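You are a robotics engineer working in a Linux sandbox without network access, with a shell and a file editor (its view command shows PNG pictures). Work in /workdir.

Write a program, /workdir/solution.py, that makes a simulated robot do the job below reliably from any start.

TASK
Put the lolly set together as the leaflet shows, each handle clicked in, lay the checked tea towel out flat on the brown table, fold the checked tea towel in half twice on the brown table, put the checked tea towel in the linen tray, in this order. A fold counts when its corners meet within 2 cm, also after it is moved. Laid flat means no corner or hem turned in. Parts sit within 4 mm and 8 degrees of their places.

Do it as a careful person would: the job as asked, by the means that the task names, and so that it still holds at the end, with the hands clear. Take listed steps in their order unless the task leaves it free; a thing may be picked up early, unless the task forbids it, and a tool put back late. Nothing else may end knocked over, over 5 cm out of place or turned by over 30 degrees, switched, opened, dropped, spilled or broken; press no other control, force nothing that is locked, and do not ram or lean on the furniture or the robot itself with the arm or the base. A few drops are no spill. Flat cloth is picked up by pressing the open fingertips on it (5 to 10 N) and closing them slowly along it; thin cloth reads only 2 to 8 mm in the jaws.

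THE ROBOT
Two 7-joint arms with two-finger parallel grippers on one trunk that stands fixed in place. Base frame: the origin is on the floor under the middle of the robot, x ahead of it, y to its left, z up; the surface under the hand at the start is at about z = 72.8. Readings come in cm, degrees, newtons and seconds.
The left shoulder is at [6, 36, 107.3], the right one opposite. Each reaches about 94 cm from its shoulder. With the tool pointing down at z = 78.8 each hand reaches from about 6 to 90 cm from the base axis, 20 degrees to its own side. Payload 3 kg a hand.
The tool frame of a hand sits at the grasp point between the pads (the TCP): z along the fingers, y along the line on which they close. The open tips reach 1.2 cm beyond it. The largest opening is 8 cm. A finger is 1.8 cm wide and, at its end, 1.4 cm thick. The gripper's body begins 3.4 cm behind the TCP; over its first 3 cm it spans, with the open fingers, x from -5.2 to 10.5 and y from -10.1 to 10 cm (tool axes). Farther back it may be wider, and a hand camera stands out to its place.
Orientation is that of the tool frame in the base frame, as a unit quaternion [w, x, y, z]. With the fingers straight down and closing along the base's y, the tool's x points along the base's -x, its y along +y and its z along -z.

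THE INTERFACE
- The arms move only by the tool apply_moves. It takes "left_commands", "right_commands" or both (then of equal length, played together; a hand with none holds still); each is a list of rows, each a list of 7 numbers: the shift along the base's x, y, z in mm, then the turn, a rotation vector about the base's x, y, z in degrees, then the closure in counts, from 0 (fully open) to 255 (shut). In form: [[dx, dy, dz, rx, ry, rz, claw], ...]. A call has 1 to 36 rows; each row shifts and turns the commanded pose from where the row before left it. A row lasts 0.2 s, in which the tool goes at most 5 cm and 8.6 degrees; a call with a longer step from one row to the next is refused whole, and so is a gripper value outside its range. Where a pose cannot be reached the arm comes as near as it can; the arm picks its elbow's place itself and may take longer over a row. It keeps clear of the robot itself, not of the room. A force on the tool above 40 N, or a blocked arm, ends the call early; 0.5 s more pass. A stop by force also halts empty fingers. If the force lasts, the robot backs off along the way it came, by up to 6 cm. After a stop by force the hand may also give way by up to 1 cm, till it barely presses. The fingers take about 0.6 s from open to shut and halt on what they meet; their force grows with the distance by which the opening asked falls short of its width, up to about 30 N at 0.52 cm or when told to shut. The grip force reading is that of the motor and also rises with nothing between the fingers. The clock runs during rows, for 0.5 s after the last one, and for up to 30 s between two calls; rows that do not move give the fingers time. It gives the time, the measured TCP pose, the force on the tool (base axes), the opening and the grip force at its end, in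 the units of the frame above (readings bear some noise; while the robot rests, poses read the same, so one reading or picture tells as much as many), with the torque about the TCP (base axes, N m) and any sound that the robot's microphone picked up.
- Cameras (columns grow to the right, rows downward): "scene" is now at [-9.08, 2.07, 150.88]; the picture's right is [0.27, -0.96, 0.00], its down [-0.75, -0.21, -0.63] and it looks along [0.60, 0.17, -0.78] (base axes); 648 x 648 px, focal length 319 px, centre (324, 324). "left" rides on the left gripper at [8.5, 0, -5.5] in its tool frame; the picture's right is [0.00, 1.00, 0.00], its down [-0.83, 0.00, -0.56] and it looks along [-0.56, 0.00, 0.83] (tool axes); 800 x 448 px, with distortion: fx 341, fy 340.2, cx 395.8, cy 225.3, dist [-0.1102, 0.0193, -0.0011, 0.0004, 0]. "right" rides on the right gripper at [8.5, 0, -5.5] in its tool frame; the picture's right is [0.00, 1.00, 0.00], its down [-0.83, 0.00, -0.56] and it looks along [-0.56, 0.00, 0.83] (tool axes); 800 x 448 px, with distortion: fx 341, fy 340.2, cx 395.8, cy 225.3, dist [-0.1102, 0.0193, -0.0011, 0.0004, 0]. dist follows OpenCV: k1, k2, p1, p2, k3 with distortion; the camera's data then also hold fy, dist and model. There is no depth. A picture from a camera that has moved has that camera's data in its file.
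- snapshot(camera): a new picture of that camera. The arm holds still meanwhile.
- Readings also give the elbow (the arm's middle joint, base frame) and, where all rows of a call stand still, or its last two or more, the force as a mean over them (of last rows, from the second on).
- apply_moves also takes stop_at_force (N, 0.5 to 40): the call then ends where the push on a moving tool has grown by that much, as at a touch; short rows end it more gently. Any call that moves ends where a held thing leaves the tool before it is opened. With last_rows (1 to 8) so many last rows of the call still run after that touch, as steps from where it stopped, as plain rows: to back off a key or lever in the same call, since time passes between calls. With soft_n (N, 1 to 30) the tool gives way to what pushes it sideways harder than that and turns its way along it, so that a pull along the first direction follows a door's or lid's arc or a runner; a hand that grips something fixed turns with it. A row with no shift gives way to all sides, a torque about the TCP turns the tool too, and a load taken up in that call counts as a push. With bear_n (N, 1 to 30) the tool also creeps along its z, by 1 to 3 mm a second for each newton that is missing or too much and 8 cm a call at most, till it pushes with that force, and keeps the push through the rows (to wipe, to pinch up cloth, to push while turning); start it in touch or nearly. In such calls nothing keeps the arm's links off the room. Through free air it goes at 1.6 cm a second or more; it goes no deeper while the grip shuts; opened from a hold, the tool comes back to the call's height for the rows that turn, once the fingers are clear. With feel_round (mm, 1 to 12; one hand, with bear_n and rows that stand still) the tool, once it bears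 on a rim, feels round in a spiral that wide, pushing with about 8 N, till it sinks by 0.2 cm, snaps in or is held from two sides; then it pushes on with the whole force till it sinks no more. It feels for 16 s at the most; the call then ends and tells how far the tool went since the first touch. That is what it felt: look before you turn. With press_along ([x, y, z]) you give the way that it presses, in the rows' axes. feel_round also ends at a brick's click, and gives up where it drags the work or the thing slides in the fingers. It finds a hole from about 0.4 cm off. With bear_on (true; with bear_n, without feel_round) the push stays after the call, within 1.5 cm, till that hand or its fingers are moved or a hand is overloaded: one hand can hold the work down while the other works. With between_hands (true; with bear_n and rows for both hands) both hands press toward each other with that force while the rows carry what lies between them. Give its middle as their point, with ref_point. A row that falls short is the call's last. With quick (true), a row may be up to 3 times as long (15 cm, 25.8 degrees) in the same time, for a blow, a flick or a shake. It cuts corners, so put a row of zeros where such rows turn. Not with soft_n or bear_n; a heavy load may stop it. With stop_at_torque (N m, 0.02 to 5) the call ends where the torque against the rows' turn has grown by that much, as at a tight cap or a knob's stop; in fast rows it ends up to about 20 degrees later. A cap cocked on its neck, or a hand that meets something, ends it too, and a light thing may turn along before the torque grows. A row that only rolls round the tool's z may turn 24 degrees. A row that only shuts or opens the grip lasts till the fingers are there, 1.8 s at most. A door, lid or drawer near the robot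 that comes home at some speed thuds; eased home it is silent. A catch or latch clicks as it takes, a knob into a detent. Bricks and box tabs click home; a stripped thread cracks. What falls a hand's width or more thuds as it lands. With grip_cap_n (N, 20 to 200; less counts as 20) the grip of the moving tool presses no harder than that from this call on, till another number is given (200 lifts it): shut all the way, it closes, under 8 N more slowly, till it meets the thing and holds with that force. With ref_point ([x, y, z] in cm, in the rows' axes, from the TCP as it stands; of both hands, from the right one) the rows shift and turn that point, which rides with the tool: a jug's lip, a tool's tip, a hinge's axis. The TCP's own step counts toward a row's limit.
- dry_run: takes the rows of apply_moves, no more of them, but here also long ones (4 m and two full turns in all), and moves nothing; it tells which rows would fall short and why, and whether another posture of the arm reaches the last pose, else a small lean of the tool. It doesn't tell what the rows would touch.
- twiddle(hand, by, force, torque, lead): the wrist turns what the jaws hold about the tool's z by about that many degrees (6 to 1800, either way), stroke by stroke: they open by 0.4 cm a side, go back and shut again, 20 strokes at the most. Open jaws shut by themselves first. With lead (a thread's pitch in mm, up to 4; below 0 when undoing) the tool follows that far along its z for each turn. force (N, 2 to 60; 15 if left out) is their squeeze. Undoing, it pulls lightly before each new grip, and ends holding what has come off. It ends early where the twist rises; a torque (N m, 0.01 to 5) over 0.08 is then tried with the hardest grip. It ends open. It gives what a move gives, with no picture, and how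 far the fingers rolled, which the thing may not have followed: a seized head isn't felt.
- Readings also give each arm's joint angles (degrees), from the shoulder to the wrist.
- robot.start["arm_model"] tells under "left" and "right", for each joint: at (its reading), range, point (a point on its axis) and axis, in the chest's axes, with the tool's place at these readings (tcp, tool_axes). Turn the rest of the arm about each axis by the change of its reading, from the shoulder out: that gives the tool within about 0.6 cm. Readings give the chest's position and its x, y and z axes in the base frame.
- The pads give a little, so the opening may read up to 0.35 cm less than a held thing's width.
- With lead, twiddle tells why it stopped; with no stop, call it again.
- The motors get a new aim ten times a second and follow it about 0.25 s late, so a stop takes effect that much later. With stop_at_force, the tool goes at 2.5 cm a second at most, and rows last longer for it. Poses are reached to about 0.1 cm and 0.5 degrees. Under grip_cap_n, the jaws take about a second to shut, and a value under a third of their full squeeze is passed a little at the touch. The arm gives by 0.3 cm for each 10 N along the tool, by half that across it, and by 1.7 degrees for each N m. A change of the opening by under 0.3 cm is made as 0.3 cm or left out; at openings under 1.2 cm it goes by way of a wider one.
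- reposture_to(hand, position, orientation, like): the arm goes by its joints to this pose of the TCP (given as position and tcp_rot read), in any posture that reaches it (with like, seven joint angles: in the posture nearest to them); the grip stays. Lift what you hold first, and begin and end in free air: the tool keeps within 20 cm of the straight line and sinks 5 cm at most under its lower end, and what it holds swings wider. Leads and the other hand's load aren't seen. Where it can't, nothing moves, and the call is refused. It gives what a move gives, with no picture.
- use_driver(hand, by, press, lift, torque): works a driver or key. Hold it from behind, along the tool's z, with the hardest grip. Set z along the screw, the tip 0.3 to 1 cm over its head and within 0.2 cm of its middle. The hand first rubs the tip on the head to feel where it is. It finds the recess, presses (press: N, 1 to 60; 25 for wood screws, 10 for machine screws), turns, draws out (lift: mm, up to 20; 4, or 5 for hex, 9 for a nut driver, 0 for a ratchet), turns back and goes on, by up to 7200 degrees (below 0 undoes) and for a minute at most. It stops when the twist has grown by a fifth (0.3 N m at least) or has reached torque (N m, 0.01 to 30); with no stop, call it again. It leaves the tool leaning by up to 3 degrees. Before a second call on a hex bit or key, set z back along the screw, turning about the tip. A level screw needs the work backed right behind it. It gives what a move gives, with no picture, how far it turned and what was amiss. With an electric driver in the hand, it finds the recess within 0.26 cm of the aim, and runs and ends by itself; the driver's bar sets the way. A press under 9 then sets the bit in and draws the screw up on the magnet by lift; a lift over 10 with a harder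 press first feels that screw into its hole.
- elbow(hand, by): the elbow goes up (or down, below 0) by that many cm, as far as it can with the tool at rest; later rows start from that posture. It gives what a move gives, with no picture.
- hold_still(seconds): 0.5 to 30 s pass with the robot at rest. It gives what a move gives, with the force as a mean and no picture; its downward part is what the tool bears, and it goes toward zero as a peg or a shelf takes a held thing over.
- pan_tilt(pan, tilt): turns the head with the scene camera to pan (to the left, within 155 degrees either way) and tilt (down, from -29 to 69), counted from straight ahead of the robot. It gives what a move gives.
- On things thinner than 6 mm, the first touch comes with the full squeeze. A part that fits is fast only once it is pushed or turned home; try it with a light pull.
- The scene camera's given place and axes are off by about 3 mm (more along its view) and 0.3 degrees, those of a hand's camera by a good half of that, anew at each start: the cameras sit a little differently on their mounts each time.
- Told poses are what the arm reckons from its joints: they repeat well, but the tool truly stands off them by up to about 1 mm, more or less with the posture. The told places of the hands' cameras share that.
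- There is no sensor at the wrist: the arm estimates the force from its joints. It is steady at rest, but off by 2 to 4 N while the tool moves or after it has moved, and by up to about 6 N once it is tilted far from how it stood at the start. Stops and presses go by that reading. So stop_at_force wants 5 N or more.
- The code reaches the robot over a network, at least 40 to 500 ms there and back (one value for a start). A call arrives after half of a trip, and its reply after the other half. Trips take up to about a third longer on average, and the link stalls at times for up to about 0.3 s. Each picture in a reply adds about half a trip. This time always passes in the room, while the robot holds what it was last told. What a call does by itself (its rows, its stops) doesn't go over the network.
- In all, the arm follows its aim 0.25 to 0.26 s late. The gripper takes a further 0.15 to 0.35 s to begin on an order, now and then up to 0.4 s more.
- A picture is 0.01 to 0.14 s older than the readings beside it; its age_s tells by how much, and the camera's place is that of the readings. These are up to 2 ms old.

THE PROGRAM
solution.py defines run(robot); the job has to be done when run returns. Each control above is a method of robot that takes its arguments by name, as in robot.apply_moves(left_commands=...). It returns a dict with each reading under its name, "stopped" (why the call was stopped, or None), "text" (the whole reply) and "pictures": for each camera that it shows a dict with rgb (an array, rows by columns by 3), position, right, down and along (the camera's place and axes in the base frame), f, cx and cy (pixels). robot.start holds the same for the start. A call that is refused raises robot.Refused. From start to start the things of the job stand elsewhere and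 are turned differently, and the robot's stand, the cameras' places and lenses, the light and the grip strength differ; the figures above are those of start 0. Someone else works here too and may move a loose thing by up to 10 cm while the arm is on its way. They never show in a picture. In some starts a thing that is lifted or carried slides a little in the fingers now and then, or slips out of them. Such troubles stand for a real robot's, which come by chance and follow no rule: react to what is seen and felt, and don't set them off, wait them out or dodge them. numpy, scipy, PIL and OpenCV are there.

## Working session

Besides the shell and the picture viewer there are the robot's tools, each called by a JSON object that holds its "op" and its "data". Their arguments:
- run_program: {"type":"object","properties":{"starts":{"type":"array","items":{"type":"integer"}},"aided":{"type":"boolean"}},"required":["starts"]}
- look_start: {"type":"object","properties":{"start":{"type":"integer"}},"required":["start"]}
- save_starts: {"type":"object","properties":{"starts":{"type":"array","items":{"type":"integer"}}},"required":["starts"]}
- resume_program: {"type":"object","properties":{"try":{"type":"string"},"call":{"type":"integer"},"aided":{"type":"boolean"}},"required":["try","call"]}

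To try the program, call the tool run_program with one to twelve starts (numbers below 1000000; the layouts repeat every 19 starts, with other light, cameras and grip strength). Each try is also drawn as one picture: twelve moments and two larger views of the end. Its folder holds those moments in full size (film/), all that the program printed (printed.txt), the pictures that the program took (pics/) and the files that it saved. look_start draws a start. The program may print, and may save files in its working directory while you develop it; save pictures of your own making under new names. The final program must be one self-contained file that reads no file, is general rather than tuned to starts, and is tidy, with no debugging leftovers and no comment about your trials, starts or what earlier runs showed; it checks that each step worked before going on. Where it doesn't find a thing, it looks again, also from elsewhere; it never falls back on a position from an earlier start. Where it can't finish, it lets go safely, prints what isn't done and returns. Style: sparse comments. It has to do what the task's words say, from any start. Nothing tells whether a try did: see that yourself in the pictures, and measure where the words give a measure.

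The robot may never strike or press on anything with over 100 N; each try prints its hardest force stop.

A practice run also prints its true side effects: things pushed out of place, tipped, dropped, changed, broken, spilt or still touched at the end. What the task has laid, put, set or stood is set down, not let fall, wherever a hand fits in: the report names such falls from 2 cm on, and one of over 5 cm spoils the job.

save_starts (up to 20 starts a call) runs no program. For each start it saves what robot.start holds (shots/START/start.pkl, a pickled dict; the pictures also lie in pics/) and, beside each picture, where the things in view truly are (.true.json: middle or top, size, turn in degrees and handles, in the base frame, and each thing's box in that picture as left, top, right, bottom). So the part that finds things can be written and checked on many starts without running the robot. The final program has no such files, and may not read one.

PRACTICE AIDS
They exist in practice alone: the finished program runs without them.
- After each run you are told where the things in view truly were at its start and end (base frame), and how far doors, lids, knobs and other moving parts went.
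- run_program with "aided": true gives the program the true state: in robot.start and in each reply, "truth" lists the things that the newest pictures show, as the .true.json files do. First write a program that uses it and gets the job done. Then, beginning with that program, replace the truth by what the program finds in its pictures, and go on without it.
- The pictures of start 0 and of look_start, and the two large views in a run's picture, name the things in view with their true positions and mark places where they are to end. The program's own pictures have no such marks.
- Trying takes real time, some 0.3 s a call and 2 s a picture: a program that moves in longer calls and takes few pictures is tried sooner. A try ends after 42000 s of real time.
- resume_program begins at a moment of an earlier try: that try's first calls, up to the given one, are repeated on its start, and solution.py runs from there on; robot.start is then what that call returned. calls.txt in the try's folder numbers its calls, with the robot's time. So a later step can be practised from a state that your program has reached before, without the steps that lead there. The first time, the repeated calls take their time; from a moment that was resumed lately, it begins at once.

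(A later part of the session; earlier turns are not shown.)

```bash
cd /workdir && sed -n '/def hand_over/,/def put_down/p' src/22_lolly.py | grep -v "#D$"
```

```text
    def hand_over(self, giver, choices):
        room, rig, taker = self.room, self.rig, OTHER[giver]
        shape, hold = room.carried[giver]
        _, grasp = self.next_grasp(Grasp(hold, rig.opening(giver), 0), choices)
        if grasp is None:
            raise Failure(f"the {shape.name} leaves no room for the {taker} hand")
        pose, joints = self.meeting(giver, shape, {giver: hold, taker: grasp.pose})
        rig.asked[taker] = grasp.opening
        room.travel({giver: pose @ hold, taker: backed(pose @ grasp.pose, 13)}, joints)
        room.go({taker: backed(pose @ grasp.pose, 6)}, speed=2.0)
        part = self.watch(giver, [rig.look(giver), rig.look(taker)])
        tool = part.pose @ grasp.pose
        if hand_gap(rig.pose(giver), rig.opening(giver), tool, grasp.width) < 0.05:
            raise Failure(f"the {shape.name} has slid too far in the {giver} hand")
        room.go({taker: backed(tool, 2)}, speed=2.0, settle=0)
        if rig.probe(taker, tool, 0.5, 8) and not rig.is_at(taker, tool, 0.3):
            raise Failure(f"the {taker} hand met something on the way to the {shape.name}")
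        self.close_on(taker, part, grasp)
        rig.grip(giver, rig.opening(giver) + 2 * JAW_ROOM)
        del room.carried[giver]
        room.go({giver: backed(rig.pose(giver), 13)}, speed=2.5)

    def setting_pose(self, index, hold, width):
        """The easiest tool pose, with its joints, that puts a part held in this way in its seat."""
        room, arm = self.room, self.rig.arms["right"]
        tools = [self.seat(index) @ turn @ hold for turn in symmetries(SEATS[index][0])]
        joints, slack = arm.solve(tools)
        slack = np.minimum(slack, arm.solve([shifted(t, 9 * Z) for t in tools], joints)[1])
        points, costs = room.obstacles(room.seated.get(index)), []
        for tool, q, s in zip(tools, joints, slack):
            free = min(room.hand_room(hand_parts(tool, width + 1.0), points), room.arm_room("right", q, points))
            costs.append(np.inf if s < 3 else tightness(free, 0.8) + max(25 - s, 0) / 20
                         + np.abs(q - self.rig.joints("right")).max() / 600)
        k = int(np.argmin(costs))
        return (tools[k], joints[k]) if np.isfinite(costs[k]) else None

    def follow_stand(self, picture, others):
        room, before = self.room, self.room.stand.pose
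        views = [(picture, hiders(picture, room.things() + others))]
        share = fit(room.stand, views, (0.4, 0.4, 0, 0, 0, 2), reaches=(12, 6, 4, 3))
        if share < 0.45:
            raise Failure("the stand is not where it was")
        self.reseat()

    def reseat(self):
        for index, part in self.room.seated.items():
            part.pose = self.seat(index)

    def insert(self, index):
        room, rig = self.room, self.rig
        shape, hold = room.carried["right"]
        setting = self.setting_pose(index, hold, rig.opening("right"))
        if setting is None:
            raise Failure(f"the {shape.name} cannot be set in as it is held")
        turn = inverse(self.seat(index)) @ setting[0] @ inverse(hold)

        def goal(height):
            return shifted(self.seat(index) @ turn @ room.carried["right"][1], height * Z)

        room.travel({"right": goal(DEPTHS[shape] + 2.2), "left": room.home("left")}, {"right": setting[1]})
        for height in (DEPTHS[shape] + 0.9, DEPTHS[shape] + 0.4):
            picture = rig.look("right")
            self.follow_stand(picture, [self.watch("right", [picture])])
            room.go({"right": goal(height)}, speed=1.0)
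        blocked = rig.probe("right", goal(0.4), 0.5, 8) and not rig.is_at("right", goal(0.4), 0.6)
        if blocked:
            rig.send({"right": [rig.row("right")] * 2}, bear_n=8, feel_round=5, press_along=[0, 0, -1])
            if rig.place("right")[2] > goal(DEPTHS[shape] - 1.2)[2, 3]:
                raise Failure(f"the {shape.name} does not go into its place")
        if shape is HANDLE:
            self.click(goal(0))
        elif not rig.probe("right", goal(-1.0), 0.12, 7) or abs(rig.place("right")[2] - goal(0)[2, 3]) > 0.55:
            raise Failure(f"the {shape.name} does not sit in its place")
        self.let_go("right", 1.0)
        room.seated[index] = Thing(shape, self.seat(index))

    def click(self, home):
        rig = self.rig
        for force in (28, 34):
            if rig.place("right")[2] > home[2, 3] + 0.6 and not rig.heard("snap", "click"):
                rig.send({"right": [rig.row("right")] * 2}, bear_n=force - 4, feel_round=4, press_along=[0, 0, -1])
            if not rig.heard("snap", "click"):
                rig.move("right", shifted(rig.pose("right"), -2.8 * Z), speed=0.12, stop_at_force=force)
            if rig.heard("snap", "click"):
                return
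        raise Failure("a handle did not click in")

    def let_go(self, hand, by):
        self.rig.grip(hand, min(self.rig.opening(hand) + by, OPEN))
        self.room.carried.pop(hand, None)
        self.room.go({hand: backed(self.rig.pose(hand), 9)}, speed=2.0)

    def put_down(self, hand):
```

```bash
cd /workdir; wc -l src/*.py; ls dev | head -100; ls -d tries/* 2>/dev/null | tail -20; ls
```

```text
   280 src/00_core.py
    44 src/01_dev.py
   140 src/05_rig.py
   169 src/10_vision.py
    83 src/12_models.py
    90 src/14_fit.py
   208 src/16_world.py
   300 src/18_room.py
    86 src/20_grasps.py
   441 src/22_lolly.py
   104 src/30_cloth.py
   392 src/32_towel.py
    76 src/33_flat.py
   103 src/34_fold.py
   181 src/35_rim.py
    45 src/36_stow.py
    55 src/90_run.py
     7 src/95_dev.py
  2804 total
a.png
b.png
build.sh
bx.sh
c1.py
col.pkl
ctx.py
e.py
ed.py
fake.py
fk2.py
hm.py
l.sh
last.sh
lay.pkl
lib.py
ll.sh
lr.sh
m1.py
m10.py
m11.py
m12.py
m13.py
m14.py
m15.py
m16.py
m17.py
m18.py
m19.py
m2.py
m20.py
m21.py
m22.py
m23.py
m24.py
m25.py
m26.py
m27.py
m28.py
m29.py
m3.py
m30.py
m31.py
m4.py
m5.py
m6.py
m7.py
m8.py
m9.py
mont.py
par.sh
pk.sh
pv.py
rims.pkl
sh.sh
sm.py
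tools.py
v.py
v2.py
v3.py
v4.py
v5.py
v6.py
v7.py
v8.py
w1.py
w10.py
w11.py
w12.py
w13.py
w2.py
w3.py
w4.py
w5.py
w6.py
w7.py
w8.py
w9.py
x1.py
x10.py
x11.py
x12.py
x13.py
x14.py
x2.py
x20.py
x21.py
x22.py
x23.py
x23b.py
x24.py
x25.py
x25b.py
x26.py
x27.py
x3.py
x4.py
x5.py
x6.py
x7.py
dev
old
pics
runs
shots
solution.py
src
start0
```

```bash
cd /workdir; cat src/22_lolly.py
```

```text
# ---------------------------------------------------------------- the lolly set

class Assembly:
    """The right hand picks each part, the left holds it while the right takes it anew, the right sets it in."""

    def __init__(self, room):
        self.room, self.rig = room, room.rig
        self.misses, self.put_aside = [], []

    def run(self):
        troubled = False
        for _ in range(24):
            try:
                if troubled:
                    self.recover()
                troubled, pictures = False, self.survey()
                if self.straighten(pictures):
                    continue
                if len(self.room.seated) == len(SEATS) and not self.make_room():
                    return
                for index in range(len(SEATS)):
                    if index not in self.room.seated:
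                        self.fill(index)
            except Failure as trouble:
                log("TROUBLE", trouble)  #D
                troubled = True
        raise Failure("the lolly set is not complete")

    def seat(self, index):
        return self.room.stand.pose @ SEATS[index][1]

    def survey(self):
        room, pictures = self.room, []
        for across, distance, yaws in ((-31, 50, (45, 0, -45)), (-8, 46, (60, 15)), (-45, 42, (20, -25)), (-31, 40, (75, -70))):
            pictures += room.look_at("right", apply(room.table.pose, [24, across, 0]), distance, yaws)
            if not room.felt:
                room.feel_table(pictures)
            self.take_stock(pictures)
            log("stock", list(room.seated), " ".join(f"{t.shape.name[0]}{np.round(t.middle[:2], 1)}{angle_between(t.pose[:3, 2], Z):.0f}{'L' * t.leaning}" for t in [room.stand, room.block] + room.loose if t), room.z)  #D
            dump(room, f"room{CALLS[0]}.pkl")  #D
            if room.stand and len(room.loose) + len(room.seated) == len(SEATS):
                break
        if room.stand is None:
            raise Failure("the lolly stand was not found")
        return pictures

    def take_stock(self, pictures):
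        room = self.room
        if room.stand and fit(room.stand, [(p, hiders(p, room.things())) for p in pictures], (0.6, 0.6, 0, 0, 0, 3)) < 0.6:
            room.stand = None
        room.block, room.loose, room.seated = None, [], {}
        room.stand = room.stand or find(STAND, pictures, room.table, room.things())
        if room.stand is None:
            return
        room.stand.pose[2, 3] = room.z
        room.block = find(BLOCK, pictures, room.table, room.things())
        expected = [Thing(shape, self.seat(k)) for k, (shape, _) in enumerate(SEATS)]
        for index in reversed(range(len(SEATS))):
            if coverage(expected[index], pictures, room.things()) > 0.55:
                room.seated[index] = expected[index]
        for index in reversed(range(len(SEATS))):
            part = None if index in room.seated else find(SEATS[index][0], pictures, room.table, room.things())
            if part:
                room.loose.append(part)

    def straighten(self, pictures):
        """Sets a mould upright that leans in its hole; tells whether there was one."""
        room, rig = self.room, self.rig
        for index, part in room.seated.items():
            if part.shape is HANDLE or part.shape is MOULD and index + 3 not in room.seated:
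                seen = Thing(part.shape, part.pose)
                fit(seen, [(p, hiders(p, room.things(part))) for p in pictures], (0, 0, 0, 5, 8, 0),
                    frame(at_height(part.middle, room.z + 4), part.pose[:3, :3]), (8, 5, 3))
                log("  lean", index, gap(seen.pose, part.pose)[1])  #D
                grasp = SETTINGS[part.shape][0]
                setting = self.setting_pose(index, grasp.pose, grasp.width + 1.6)
                if gap(seen.pose, part.pose)[1] > 5.5 and setting:
                    rig.asked["right"] = grasp.width + (3.6 if part.shape is HANDLE else 2.2)
                    room.travel({"right": shifted(setting[0], 6 * Z)}, {"right": setting[1]})
                    if rig.probe("right", shifted(setting[0], 0.3 * Z), 0.5, 8):
                        raise Failure(f"the fingers met something on the way to a {part.shape.name}")
                    rig.grip("right", grasp.opening)
                    self.close_on("right", part, grasp)
                    self.let_go("right", 1.0)
                    return True
        return False

    def make_room(self):
        """Slides the finished set aside if it stands where the towel is to lie; tells whether it did."""
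        room, rig, stand = self.room, self.rig, self.room.stand
        load = [stand, *room.seated.values()]
        sheet, lane = Thing(SHEET, room.towel_site(load)), Thing(LANE, room.rim_site(load))
        rim = stand.skin[np.abs(STAND.skin[:, 2] - 1) < 0.45]
        now = min(sheet.distance(rim).min(), lane.distance(rim).min() + 3)
        log("room", now)  #D
        if now > 9:
            return False
        others = [t for t in room.things() if t not in load]
        points, moves = skin_of(others), []
        for x, y, turn in itertools.product(range(-30, 21, 2), range(-40, 1, 2), (0, 12, -12, 24, -24)):
            pose = frame(stand.pose[:3, 3] + [x, y, 0], rot(Z, turn) @ stand.pose[:3, :3])
            there = apply(pose @ inverse(stand.pose), rim)
            free = min(sheet.distance(there).min(), lane.distance(there).min() + 3, 12)
            if free > now + 2 and room.rim_distance(there).min() > 2.5:
                cost = np.hypot(x, y) + abs(turn) / 5 - 4 * free
                moves += [(cost, blend(stand.pose, pose, 0.5), pose), (cost + 3, shifted(pose, [-0.2 * x, -0.8 * y, 0]), pose)]
        plans = sorted((plan for g in SHIFTS[STAND] for plan in self.pick_plans("right", stand, [g])), key=lambda plan: plan[0])
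        for _, bend, pose in sorted(moves, key=lambda move: move[0]):
            steps = [blend(a, b, share) @ inverse(stand.pose) for a, b in ((stand.pose, bend), (bend, pose))
                     for share in np.linspace(0.2, 1, 5)]
            if min(clearance(others, apply(step, rim)) for step in steps) < min(1.2, clearance(others, rim)):
                continue
            for plan in plans:
                tools = [step @ stand.pose @ plan[3].pose for step in steps]
                joints, slack = rig.arms["right"].solve(tools + [backed(tools[-1], 9)], plan[4])
                if slack.min() > 6 and all(min(clearance(hand_parts(t, OPEN), points), room.arm_room("right", q, points)) > 0.6
                                           for t, q in zip(tools, joints)):
                    self.take(*plan[1:])
                    hold = room.carried.pop("right")[1]
                    log("slide stand", stand.middle, pose[:3, 3], gap(pose, stand.pose))  #D
                    rig.move("right", [shifted(p @ hold, 0.1 * Z) for p in (stand.pose, bend, pose)], speed=0.8, turn=2.0)
                    stand.pose = rig.pose("right") @ inverse(hold)
                    self.reseat()
                    self.let_go("right", 1.4)
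                    return True
        return False

    def fill(self, index):
        shape = SEATS[index][0]
        settings = [g for g in SETTINGS[shape] if self.setting_pose(index, g.pose, g.width)]
        if not settings:
            raise Failure(f"the place of a {shape.name} is out of reach")
        relays = [Grasp(r.pose, r.width, r.cost + self.next_grasp(r, settings)[0]) for r in RELAYS[shape]]
        parts = [part for part in self.room.loose if part.shape is shape]
        plans = [plan for part in parts for plan in self.pick_plans("right", part, PICKS[shape], relays)]
        if min((plan[0] for plan in plans), default=np.inf) > 1.0 + 0.5 * (shape is not HANDLE) + 0.4 * len(self.put_aside):
            shifts = [plan for part in parts for hand in HANDS for plan in self.pick_plans(hand, part, SHIFTS[shape])]
            if not shifts:
                raise Failure(f"no {shape.name} is within reach")
            self.pick(*min(shifts, key=lambda plan: plan[0])[1:])
            raise Failure(f"a {shape.name} has to be put down where there is more room")
        log("fill", index, "cost", min(plans, key=lambda plan: plan[0])[0])  #D
        self.pick(*min(plans, key=lambda plan: plan[0])[1:])
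        self.hand_over("right", relays)
        self.hand_over("left", settings)
        self.insert(index)
        self.put_aside.clear()

    @staticmethod
    def next_grasp(held, choices):
        """The best grasp for the second hand beside the first, with its cost."""
        best = (np.inf, None)
        for grasp in sorted(choices, key=lambda g: g.cost):
            if grasp.cost >= best[0]:
                break
            cost = grasp.cost + tightness(hand_gap(held.pose, held.width, grasp.pose, grasp.width), 1.0)
            if cost < best[0]:
                best = cost, grasp
        return best

    def pick_plans(self, hand, part, choices, relays=None):
        room, arm = self.room, self.rig.arms[hand]
        picks = [g for g in choices if (part.pose @ g.pose)[2, 2] < (-0.6 if relays else -0.45)]
        tools = [self.pick_pose(part, g) for g in picks]
        if not picks:
            return []
        joints, slack = arm.solve(tools)
        slack = np.minimum(slack, arm.solve([backed(t, 10) for t in tools], joints)[1])
        points, plans = room.obstacles(part), []
        costs = [g.cost + max(20 - s, 0) / 30 + 0.4 * sum(np.less(gap(tool, miss), (1.5, 20)).all() for miss in self.misses)
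                 for g, s, tool in zip(picks, slack, tools)]
        for k in np.argsort(costs):
            if slack[k] < 4 or any(plan[0] <= costs[k] for plan in plans):
                continue
            parts = [p for back in (0, 3, 6, 10) for p in hand_parts(backed(tools[k], back), picks[k].opening)]
            free = min(clearance(parts, points), parts[2].lowest - room.z, room.arm_room(hand, joints[k], points))
            if gap(tools[k], part.pose @ picks[k].pose)[0] > 0.9 or free > 0 and clearance(parts, part.skin) < 0.15:
                continue
            cost = costs[k] + tightness(free, 1.2) + 0.5 * (clearance(parts, room.heap) < 0)
            if np.isfinite(cost) and relays:
                cost += self.next_grasp(picks[k], relays)[0]
            if np.isfinite(cost):
                plans.append((cost, hand, part, picks[k], joints[k]))
        return plans

    def pick_pose(self, part, grasp):
        tool = part.pose @ grasp.pose
        lowest = min(f.lowest for f in fingers(tool, grasp.opening))
        return shifted(tool, max(0.0, self.room.z + 0.15 - lowest) * Z)

    def take(self, hand, part, grasp, joints):
        room, rig = self.room, self.rig
        log("  pick", hand, part.middle, grasp.pose[:3, 3], grasp.pose[:3, 2], grasp.width)  #D
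        rig.asked[hand] = grasp.opening
        self.misses.append(self.pick_pose(part, grasp))
        room.travel({hand: backed(self.pick_pose(part, grasp), 10), OTHER[hand]: room.home(OTHER[hand])}, {hand: joints})
        planned = part.middle
        for back in (2.5, 0.0):
            picture = rig.look(hand)
            share = fit(part, [(picture, hiders(picture, room.things()))],
                        (0.4, 0.4, 0.2, 5, 5, 5) if part.leaning else (0.6, 0.6, 0.03, 0, 0, 6), reaches=(14, 8, 4, 3))
            log("  pick look", round(share, 2), part.middle - planned)  #D
            if share < (0.45 if back else 0.3) or norm(planned - part.middle) > 0.9:
                raise Failure(f"a {part.shape.name} is not where it was")
            tool = backed(self.pick_pose(part, grasp), back)
            rig.probe(hand, tool, 0.5, 8)
            if not rig.is_at(hand, tool, 0.4):
                raise Failure(f"the fingers met something on the way to a {part.shape.name}")
        self.close_on(hand, part, grasp)
        self.misses.pop()

    def pick(self, hand, part, grasp, joints):
        room, rig = self.room, self.rig
        self.take(hand, part, grasp, joints)
        room.loose.remove(part)
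        if clearance([room.stand], part.skin) < 0.5:
            # The stand's sides are open, and a part may reach under its top.
            points = skin_of(room.solids(hand, rig.pose(hand)))
            away = max((2.5 * heading(a) for a in range(0, 360, 20)), key=lambda by: clearance(room.things(), points + by))
            room.go({hand: shifted(rig.pose(hand), away + 0.1 * Z)}, speed=0.6)
        room.go({hand: shifted(rig.pose(hand), 2 * Z)}, speed=1.0)

    def close_on(self, hand, part, grasp):
        width = self.rig.grip(hand, 0.0)
        log("  closed", hand, width, grasp.width, self.rig.force(hand))  #D
        if not max(grasp.width - 0.5, 0.05) < width < grasp.span + 0.4:
            self.rig.grip(hand, grasp.opening)
            raise Failure(f"the {hand} hand did not get hold of a {part.shape.name}")
        self.room.carried[hand] = part.shape, inverse(part.pose) @ self.rig.pose(hand)

    def watch(self, hand, pictures):
        """Finds how the part truly sits in the hand, where it may have slid or turned."""
        room, rig = self.room, self.rig
        shape, hold = room.carried[hand]
        tool = pictures[0].tool
        views = [(p, hiders(p, room.things()) + hand_parts(rig.pose(OTHER[p.camera]), rig.opening(OTHER[p.camera])))
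                 for p in pictures]
        note('watch', hand=hand, shape=shape.name, hold=hold, n=len(pictures), poses={h: rig.pose(h) for h in HANDS}, openings={h: rig.opening(h) for h in HANDS}, things=[(t.shape.name, t.pose) for t in room.things()])  #D
        fits = []
        for x, z, turn in itertools.product((0, 0.7, -0.7), (0, 0.7, -0.5), (0, 18, -18)):
            part = Thing(shape, tool @ twist([x, 0, z, 0, turn, 0]) @ inverse(hold))
            share = fit(part, views, (0.3, 0.08, 0.3, 1.5, 6, 1.5), tool, (14, 8, 5, 3), shape is MOULD)
            length = sum(match_outline(part, picture, 3, others)[3] for picture, others in views)
            fits.append(((share - 0.15) * length * (1 - np.dot(gap(part.pose @ hold, tool), (1 / 8, 1 / 80))), share, part))
            if fits[0][1] > 0.72:
                break
        _, top, best = max(fits, key=lambda f: f[0])
        if top < 0.4:
            raise Failure(f"the {shape.name} is not to be seen in the {hand} hand")
        slip = inverse(tool) @ best.pose @ hold  #D
        log("  watch", hand, round(top, 2), slip[:3, 3], rotvec(slip[:3, :3]))  #D
        room.carried[hand] = shape, inverse(best.pose) @ tool
        return best

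    def meeting(self, giver, shape, holds):
        """A pose of the part, low over the middle of the table, at which both hands reach their holds with ease."""
        room, rig = self.room, self.rig
        spots, rim, free = room.free_spots((44, 78), (-26, 24))
        ground = (0.45 * np.maximum(20 - rim, 0) + 0.35 * np.maximum(8 - free, 0) + 0.05 * norm(spots[:, :2] - [56, 0])
                  + 0.05 * norm((spots - rig.place(giver))[:, :2]))
        left, right = holds["left"][:3, 2], holds["right"][:3, 2]
        level = aim((0, 0, 0), -Z, Y)[:3, :3] @ aim((0, 0, 0), right + left + 1e-3, right - left)[:3, :3].T
        body = skin_of([p for h in HANDS for back in (0, 5, 10) for p in hand_parts(backed(holds[h], back), 5.0)])
        body = 1.5 * np.unique(np.round((np.vstack([body, shape.skin]) - shape.middle) / 1.5), axis=0)
        relief, poses, costs = room.relief(), [], []
        for yaw, pitch, roll in itertools.product((0, 20, -20, 40, -40), (0, 18, -18, 36), (0, 15, -15)):
            R = rot(Z, yaw) @ rot(Y, -pitch) @ rot(X, roll) @ level
            low = (body @ R.T)[body @ R[2] < 9]
            heights = (relief(spots[:, None] + low) - low[:, 2]).max(1)
            here = ground + heights + 0.02 * (abs(yaw) + abs(pitch) + abs(roll))
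            for _ in range(5):
                k = here.argmin()
                poses.append(frame(spots[k] + heights[k] * Z - R @ shape.middle, R))
                costs.append(here[k])
                here[norm(spots - spots[k]) < 9] = np.inf
        costs, joints, withdrawn = np.array(costs), {}, {}
        for hand in HANDS:
            tools = [pose @ holds[hand] for pose in poses]
            joints[hand], slack = rig.arms[hand].solve(tools)
            withdrawn[hand], spare = rig.arms[hand].solve([backed(t, 13) for t in tools], joints[hand])
            slack = np.minimum(slack, spare)
            costs += np.where(slack < 8, np.inf, 0.3 * np.maximum(22 - slack, 0))
            costs += 0.01 * np.abs(joints[hand] - rig.joints(hand)).max(1)
        points = room.obstacles()
        for k in np.argsort(costs)[:np.isfinite(costs).sum()]:
            chosen = {h: joints[h][k] for h in HANDS}
            if min(room.room_between(chosen), *(room.arm_room(h, q[h][k], points) for h in HANDS for q in (joints, withdrawn))) > 2:
                return poses[k], chosen
        raise Failure("the hands find no place to meet")

    def hand_over(self, giver, choices):
        room, rig, taker = self.room, self.rig, OTHER[giver]
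        shape, hold = room.carried[giver]
        _, grasp = self.next_grasp(Grasp(hold, rig.opening(giver), 0), choices)
        if grasp is None:
            raise Failure(f"the {shape.name} leaves no room for the {taker} hand")
        pose, joints = self.meeting(giver, shape, {giver: hold, taker: grasp.pose})
        log("  meet", giver, round(_, 2), apply(pose, shape.middle) - room.z * Z, "rim", round(room.rim_distance(pose[None, :3, 3])[0]), grasp.pose[:3, 3], grasp.pose[:3, 2])  #D
        rig.asked[taker] = grasp.opening
        room.travel({giver: pose @ hold, taker: backed(pose @ grasp.pose, 13)}, joints)
        room.go({taker: backed(pose @ grasp.pose, 6)}, speed=2.0)
        part = self.watch(giver, [rig.look(giver), rig.look(taker)])
        tool = part.pose @ grasp.pose
        if hand_gap(rig.pose(giver), rig.opening(giver), tool, grasp.width) < 0.05:
            raise Failure(f"the {shape.name} has slid too far in the {giver} hand")
        room.go({taker: backed(tool, 2)}, speed=2.0, settle=0)
        if rig.probe(taker, tool, 0.5, 8) and not rig.is_at(taker, tool, 0.3):
            raise Failure(f"the {taker} hand met something on the way to the {shape.name}")
        self.close_on(taker, part, grasp)
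        rig.grip(giver, rig.opening(giver) + 2 * JAW_ROOM)
        del room.carried[giver]
        room.go({giver: backed(rig.pose(giver), 13)}, speed=2.5)

    def setting_pose(self, index, hold, width):
        """The easiest tool pose, with its joints, that puts a part held in this way in its seat."""
        room, arm = self.room, self.rig.arms["right"]
        tools = [self.seat(index) @ turn @ hold for turn in symmetries(SEATS[index][0])]
        joints, slack = arm.solve(tools)
        slack = np.minimum(slack, arm.solve([shifted(t, 9 * Z) for t in tools], joints)[1])
        points, costs = room.obstacles(room.seated.get(index)), []
        for tool, q, s in zip(tools, joints, slack):
            free = min(room.hand_room(hand_parts(tool, width + 1.0), points), room.arm_room("right", q, points))
            costs.append(np.inf if s < 3 else tightness(free, 0.8) + max(25 - s, 0) / 20
                         + np.abs(q - self.rig.joints("right")).max() / 600)
        k = int(np.argmin(costs))
        return (tools[k], joints[k]) if np.isfinite(costs[k]) else None

    def follow_stand(self, picture, others):
        room, before = self.room, self.room.stand.pose
        views = [(picture, hiders(picture, room.things() + others))]
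        share = fit(room.stand, views, (0.4, 0.4, 0, 0, 0, 2), reaches=(12, 6, 4, 3))
        log("  stand", round(share, 2), room.stand.pose[:3, 3] - before[:3, 3], gap(room.stand.pose, before)[1])  #D
        if share < 0.45:
            raise Failure("the stand is not where it was")
        self.reseat()

    def reseat(self):
        for index, part in self.room.seated.items():
            part.pose = self.seat(index)

    def insert(self, index):
        room, rig = self.room, self.rig
        shape, hold = room.carried["right"]
        setting = self.setting_pose(index, hold, rig.opening("right"))
        if setting is None:
            raise Failure(f"the {shape.name} cannot be set in as it is held")
        turn = inverse(self.seat(index)) @ setting[0] @ inverse(hold)

        def goal(height):
            return shifted(self.seat(index) @ turn @ room.carried["right"][1], height * Z)

        room.travel({"right": goal(DEPTHS[shape] + 2.2), "left": room.home("left")}, {"right": setting[1]})
        for height in (DEPTHS[shape] + 0.9, DEPTHS[shape] + 0.4):
            picture = rig.look("right")
            self.follow_stand(picture, [self.watch("right", [picture])])
            room.go({"right": goal(height)}, speed=1.0)
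        blocked = rig.probe("right", goal(0.4), 0.5, 8) and not rig.is_at("right", goal(0.4), 0.6)
        log("  in", rig.place("right") - goal(0)[:3, 3], rig.force("right"), blocked)  #D
        if blocked:
            rig.send({"right": [rig.row("right")] * 2}, bear_n=8, feel_round=5, press_along=[0, 0, -1])
            log("  felt", rig.place("right") - goal(0)[:3, 3], extra(rig))  #D
            if rig.place("right")[2] > goal(DEPTHS[shape] - 1.2)[2, 3]:
                raise Failure(f"the {shape.name} does not go into its place")
        if shape is HANDLE:
            self.click(goal(0))
        elif not rig.probe("right", goal(-1.0), 0.12, 7) or abs(rig.place("right")[2] - goal(0)[2, 3]) > 0.55:
            raise Failure(f"the {shape.name} does not sit in its place")
        log("  home", rig.place("right") - goal(0)[:3, 3], rig.force("right"), extra(rig)[:12])  #D
        self.let_go("right", 1.0)
        room.seated[index] = Thing(shape, self.seat(index))

    def click(self, home):
        rig = self.rig
        for force in (28, 34):
            if rig.place("right")[2] > home[2, 3] + 0.6 and not rig.heard("snap", "click"):
                rig.send({"right": [rig.row("right")] * 2}, bear_n=force - 4, feel_round=4, press_along=[0, 0, -1])
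                log("  felt plug", rig.place("right") - home[:3, 3], extra(rig))  #D
            if not rig.heard("snap", "click"):
                rig.move("right", shifted(rig.pose("right"), -2.8 * Z), speed=0.12, stop_at_force=force)
            if rig.heard("snap", "click"):
                return
        raise Failure("a handle did not click in")

    def let_go(self, hand, by):
        self.rig.grip(hand, min(self.rig.opening(hand) + by, OPEN))
        self.room.carried.pop(hand, None)
        self.room.go({hand: backed(self.rig.pose(hand), 9)}, speed=2.0)

    def put_down(self, hand):
        """Sets the part in a hand on a free place of the table, as nearly at rest as the hold allows."""
        room, rig = self.room, self.rig
        shape, hold = room.carried[hand]
        stances = []
        for rest, turn, share in itertools.product(shape.rests, symmetries(shape), np.linspace(0, 1, 7)):
            tool = rest @ turn @ hold
            tilt = share * angle_between(tool[:3, 2], -Z)
            tool = frame(R=rot(np.cross(tool[:3, 2], -Z), tilt)) @ tool
            part = Thing(shape, tool @ inverse(hold))
            tool = shifted(tool, -at_height(part.middle, part.lowest))
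            *tips, body = hand_parts(tool, rig.opening(hand) + 1.0)
            if min(body.lowest - 0.8, *(tip.lowest + 0.3 for tip in tips)) > 0 and tool[2, 2] < -0.45:
                stances.append((tilt + 20 * tool[2, 2], tool))
        stance = min(stances, key=lambda s: s[0], default=(0, down(TIP * Z)))[1]
        spots, rim, free = room.free_spots((38, 70), (-58, 12))
        worth = np.minimum(free, 13) + np.minimum(rim, 9) - 0.05 * norm(spots[:, :2] - [52, -25])
        worth -= np.maximum(rig.arms[hand].span(spots) - 70, 0) + np.maximum(rig.arms["right"].span(spots) - 66, 0) / 2
        worth -= sum(np.maximum(6 - norm(spots - spot) / 2, 0) for spot in self.put_aside)
        tools = [frame(spot, rot(Z, yaw)) @ stance for spot in spots[np.argsort(-worth)[:60:4]] for yaw in range(0, 360, 20)]
        joints, slack = rig.arms[hand].solve(tools)
        points = room.obstacles()
        costs = np.array([tightness(clearance(hand_parts(t, OPEN), points), 3.0) for t in tools]) + np.arange(len(tools)) / 200
        for k in np.argsort(costs + np.maximum(25 - slack, 0) / 20 + (np.abs(joints - rig.joints(hand)).max(1) / 120) ** 2):
            if slack[k] > 4 and np.isfinite(costs[k]) and room.arm_room(hand, joints[k], points) > 1:
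                room.travel({hand: shifted(tools[k], 3 * Z), OTHER[hand]: room.home(OTHER[hand])}, {hand: joints[k]})
                rig.probe(hand, shifted(tools[k], -1.0 * Z), 0.3, 6)
                self.put_aside.append(rig.place(hand))
                log("  put down", hand, tools[k][:3, 3], rig.place(hand), tools[k][:3, 2])  #D
                return self.let_go(hand, 4.0)
        raise Failure(f"there is no room to put the {shape.name} down")

    def recover(self):
        room, rig = self.room, self.rig
        rig.rest()
        holders = [hand for hand in room.carried if rig.opening(hand) > 0.06][:1]
        room.carried = {hand: room.carried[hand] for hand in holders}
        for hand in set(HANDS) - set(holders):
            if rig.asked[hand] == 0:
                rig.grip(hand, rig.opening(hand) + 2 * JAW_ROOM)
            rig.move(hand, backed(rig.pose(hand), 8), speed=2.0)
        for hand in holders:
            if room.hand_room(room.solids(hand, rig.pose(hand)), room.obstacles()) < 1:
                rig.move(hand, shifted(rig.pose(hand), 5 * Z), speed=1.5)
            self.put_down(hand)
        room.park()
        room.find_furniture()


def tightness(room, enough):
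    return np.inf if room < 0.12 else 2 * max(1 - room / enough, 0) ** 2
```

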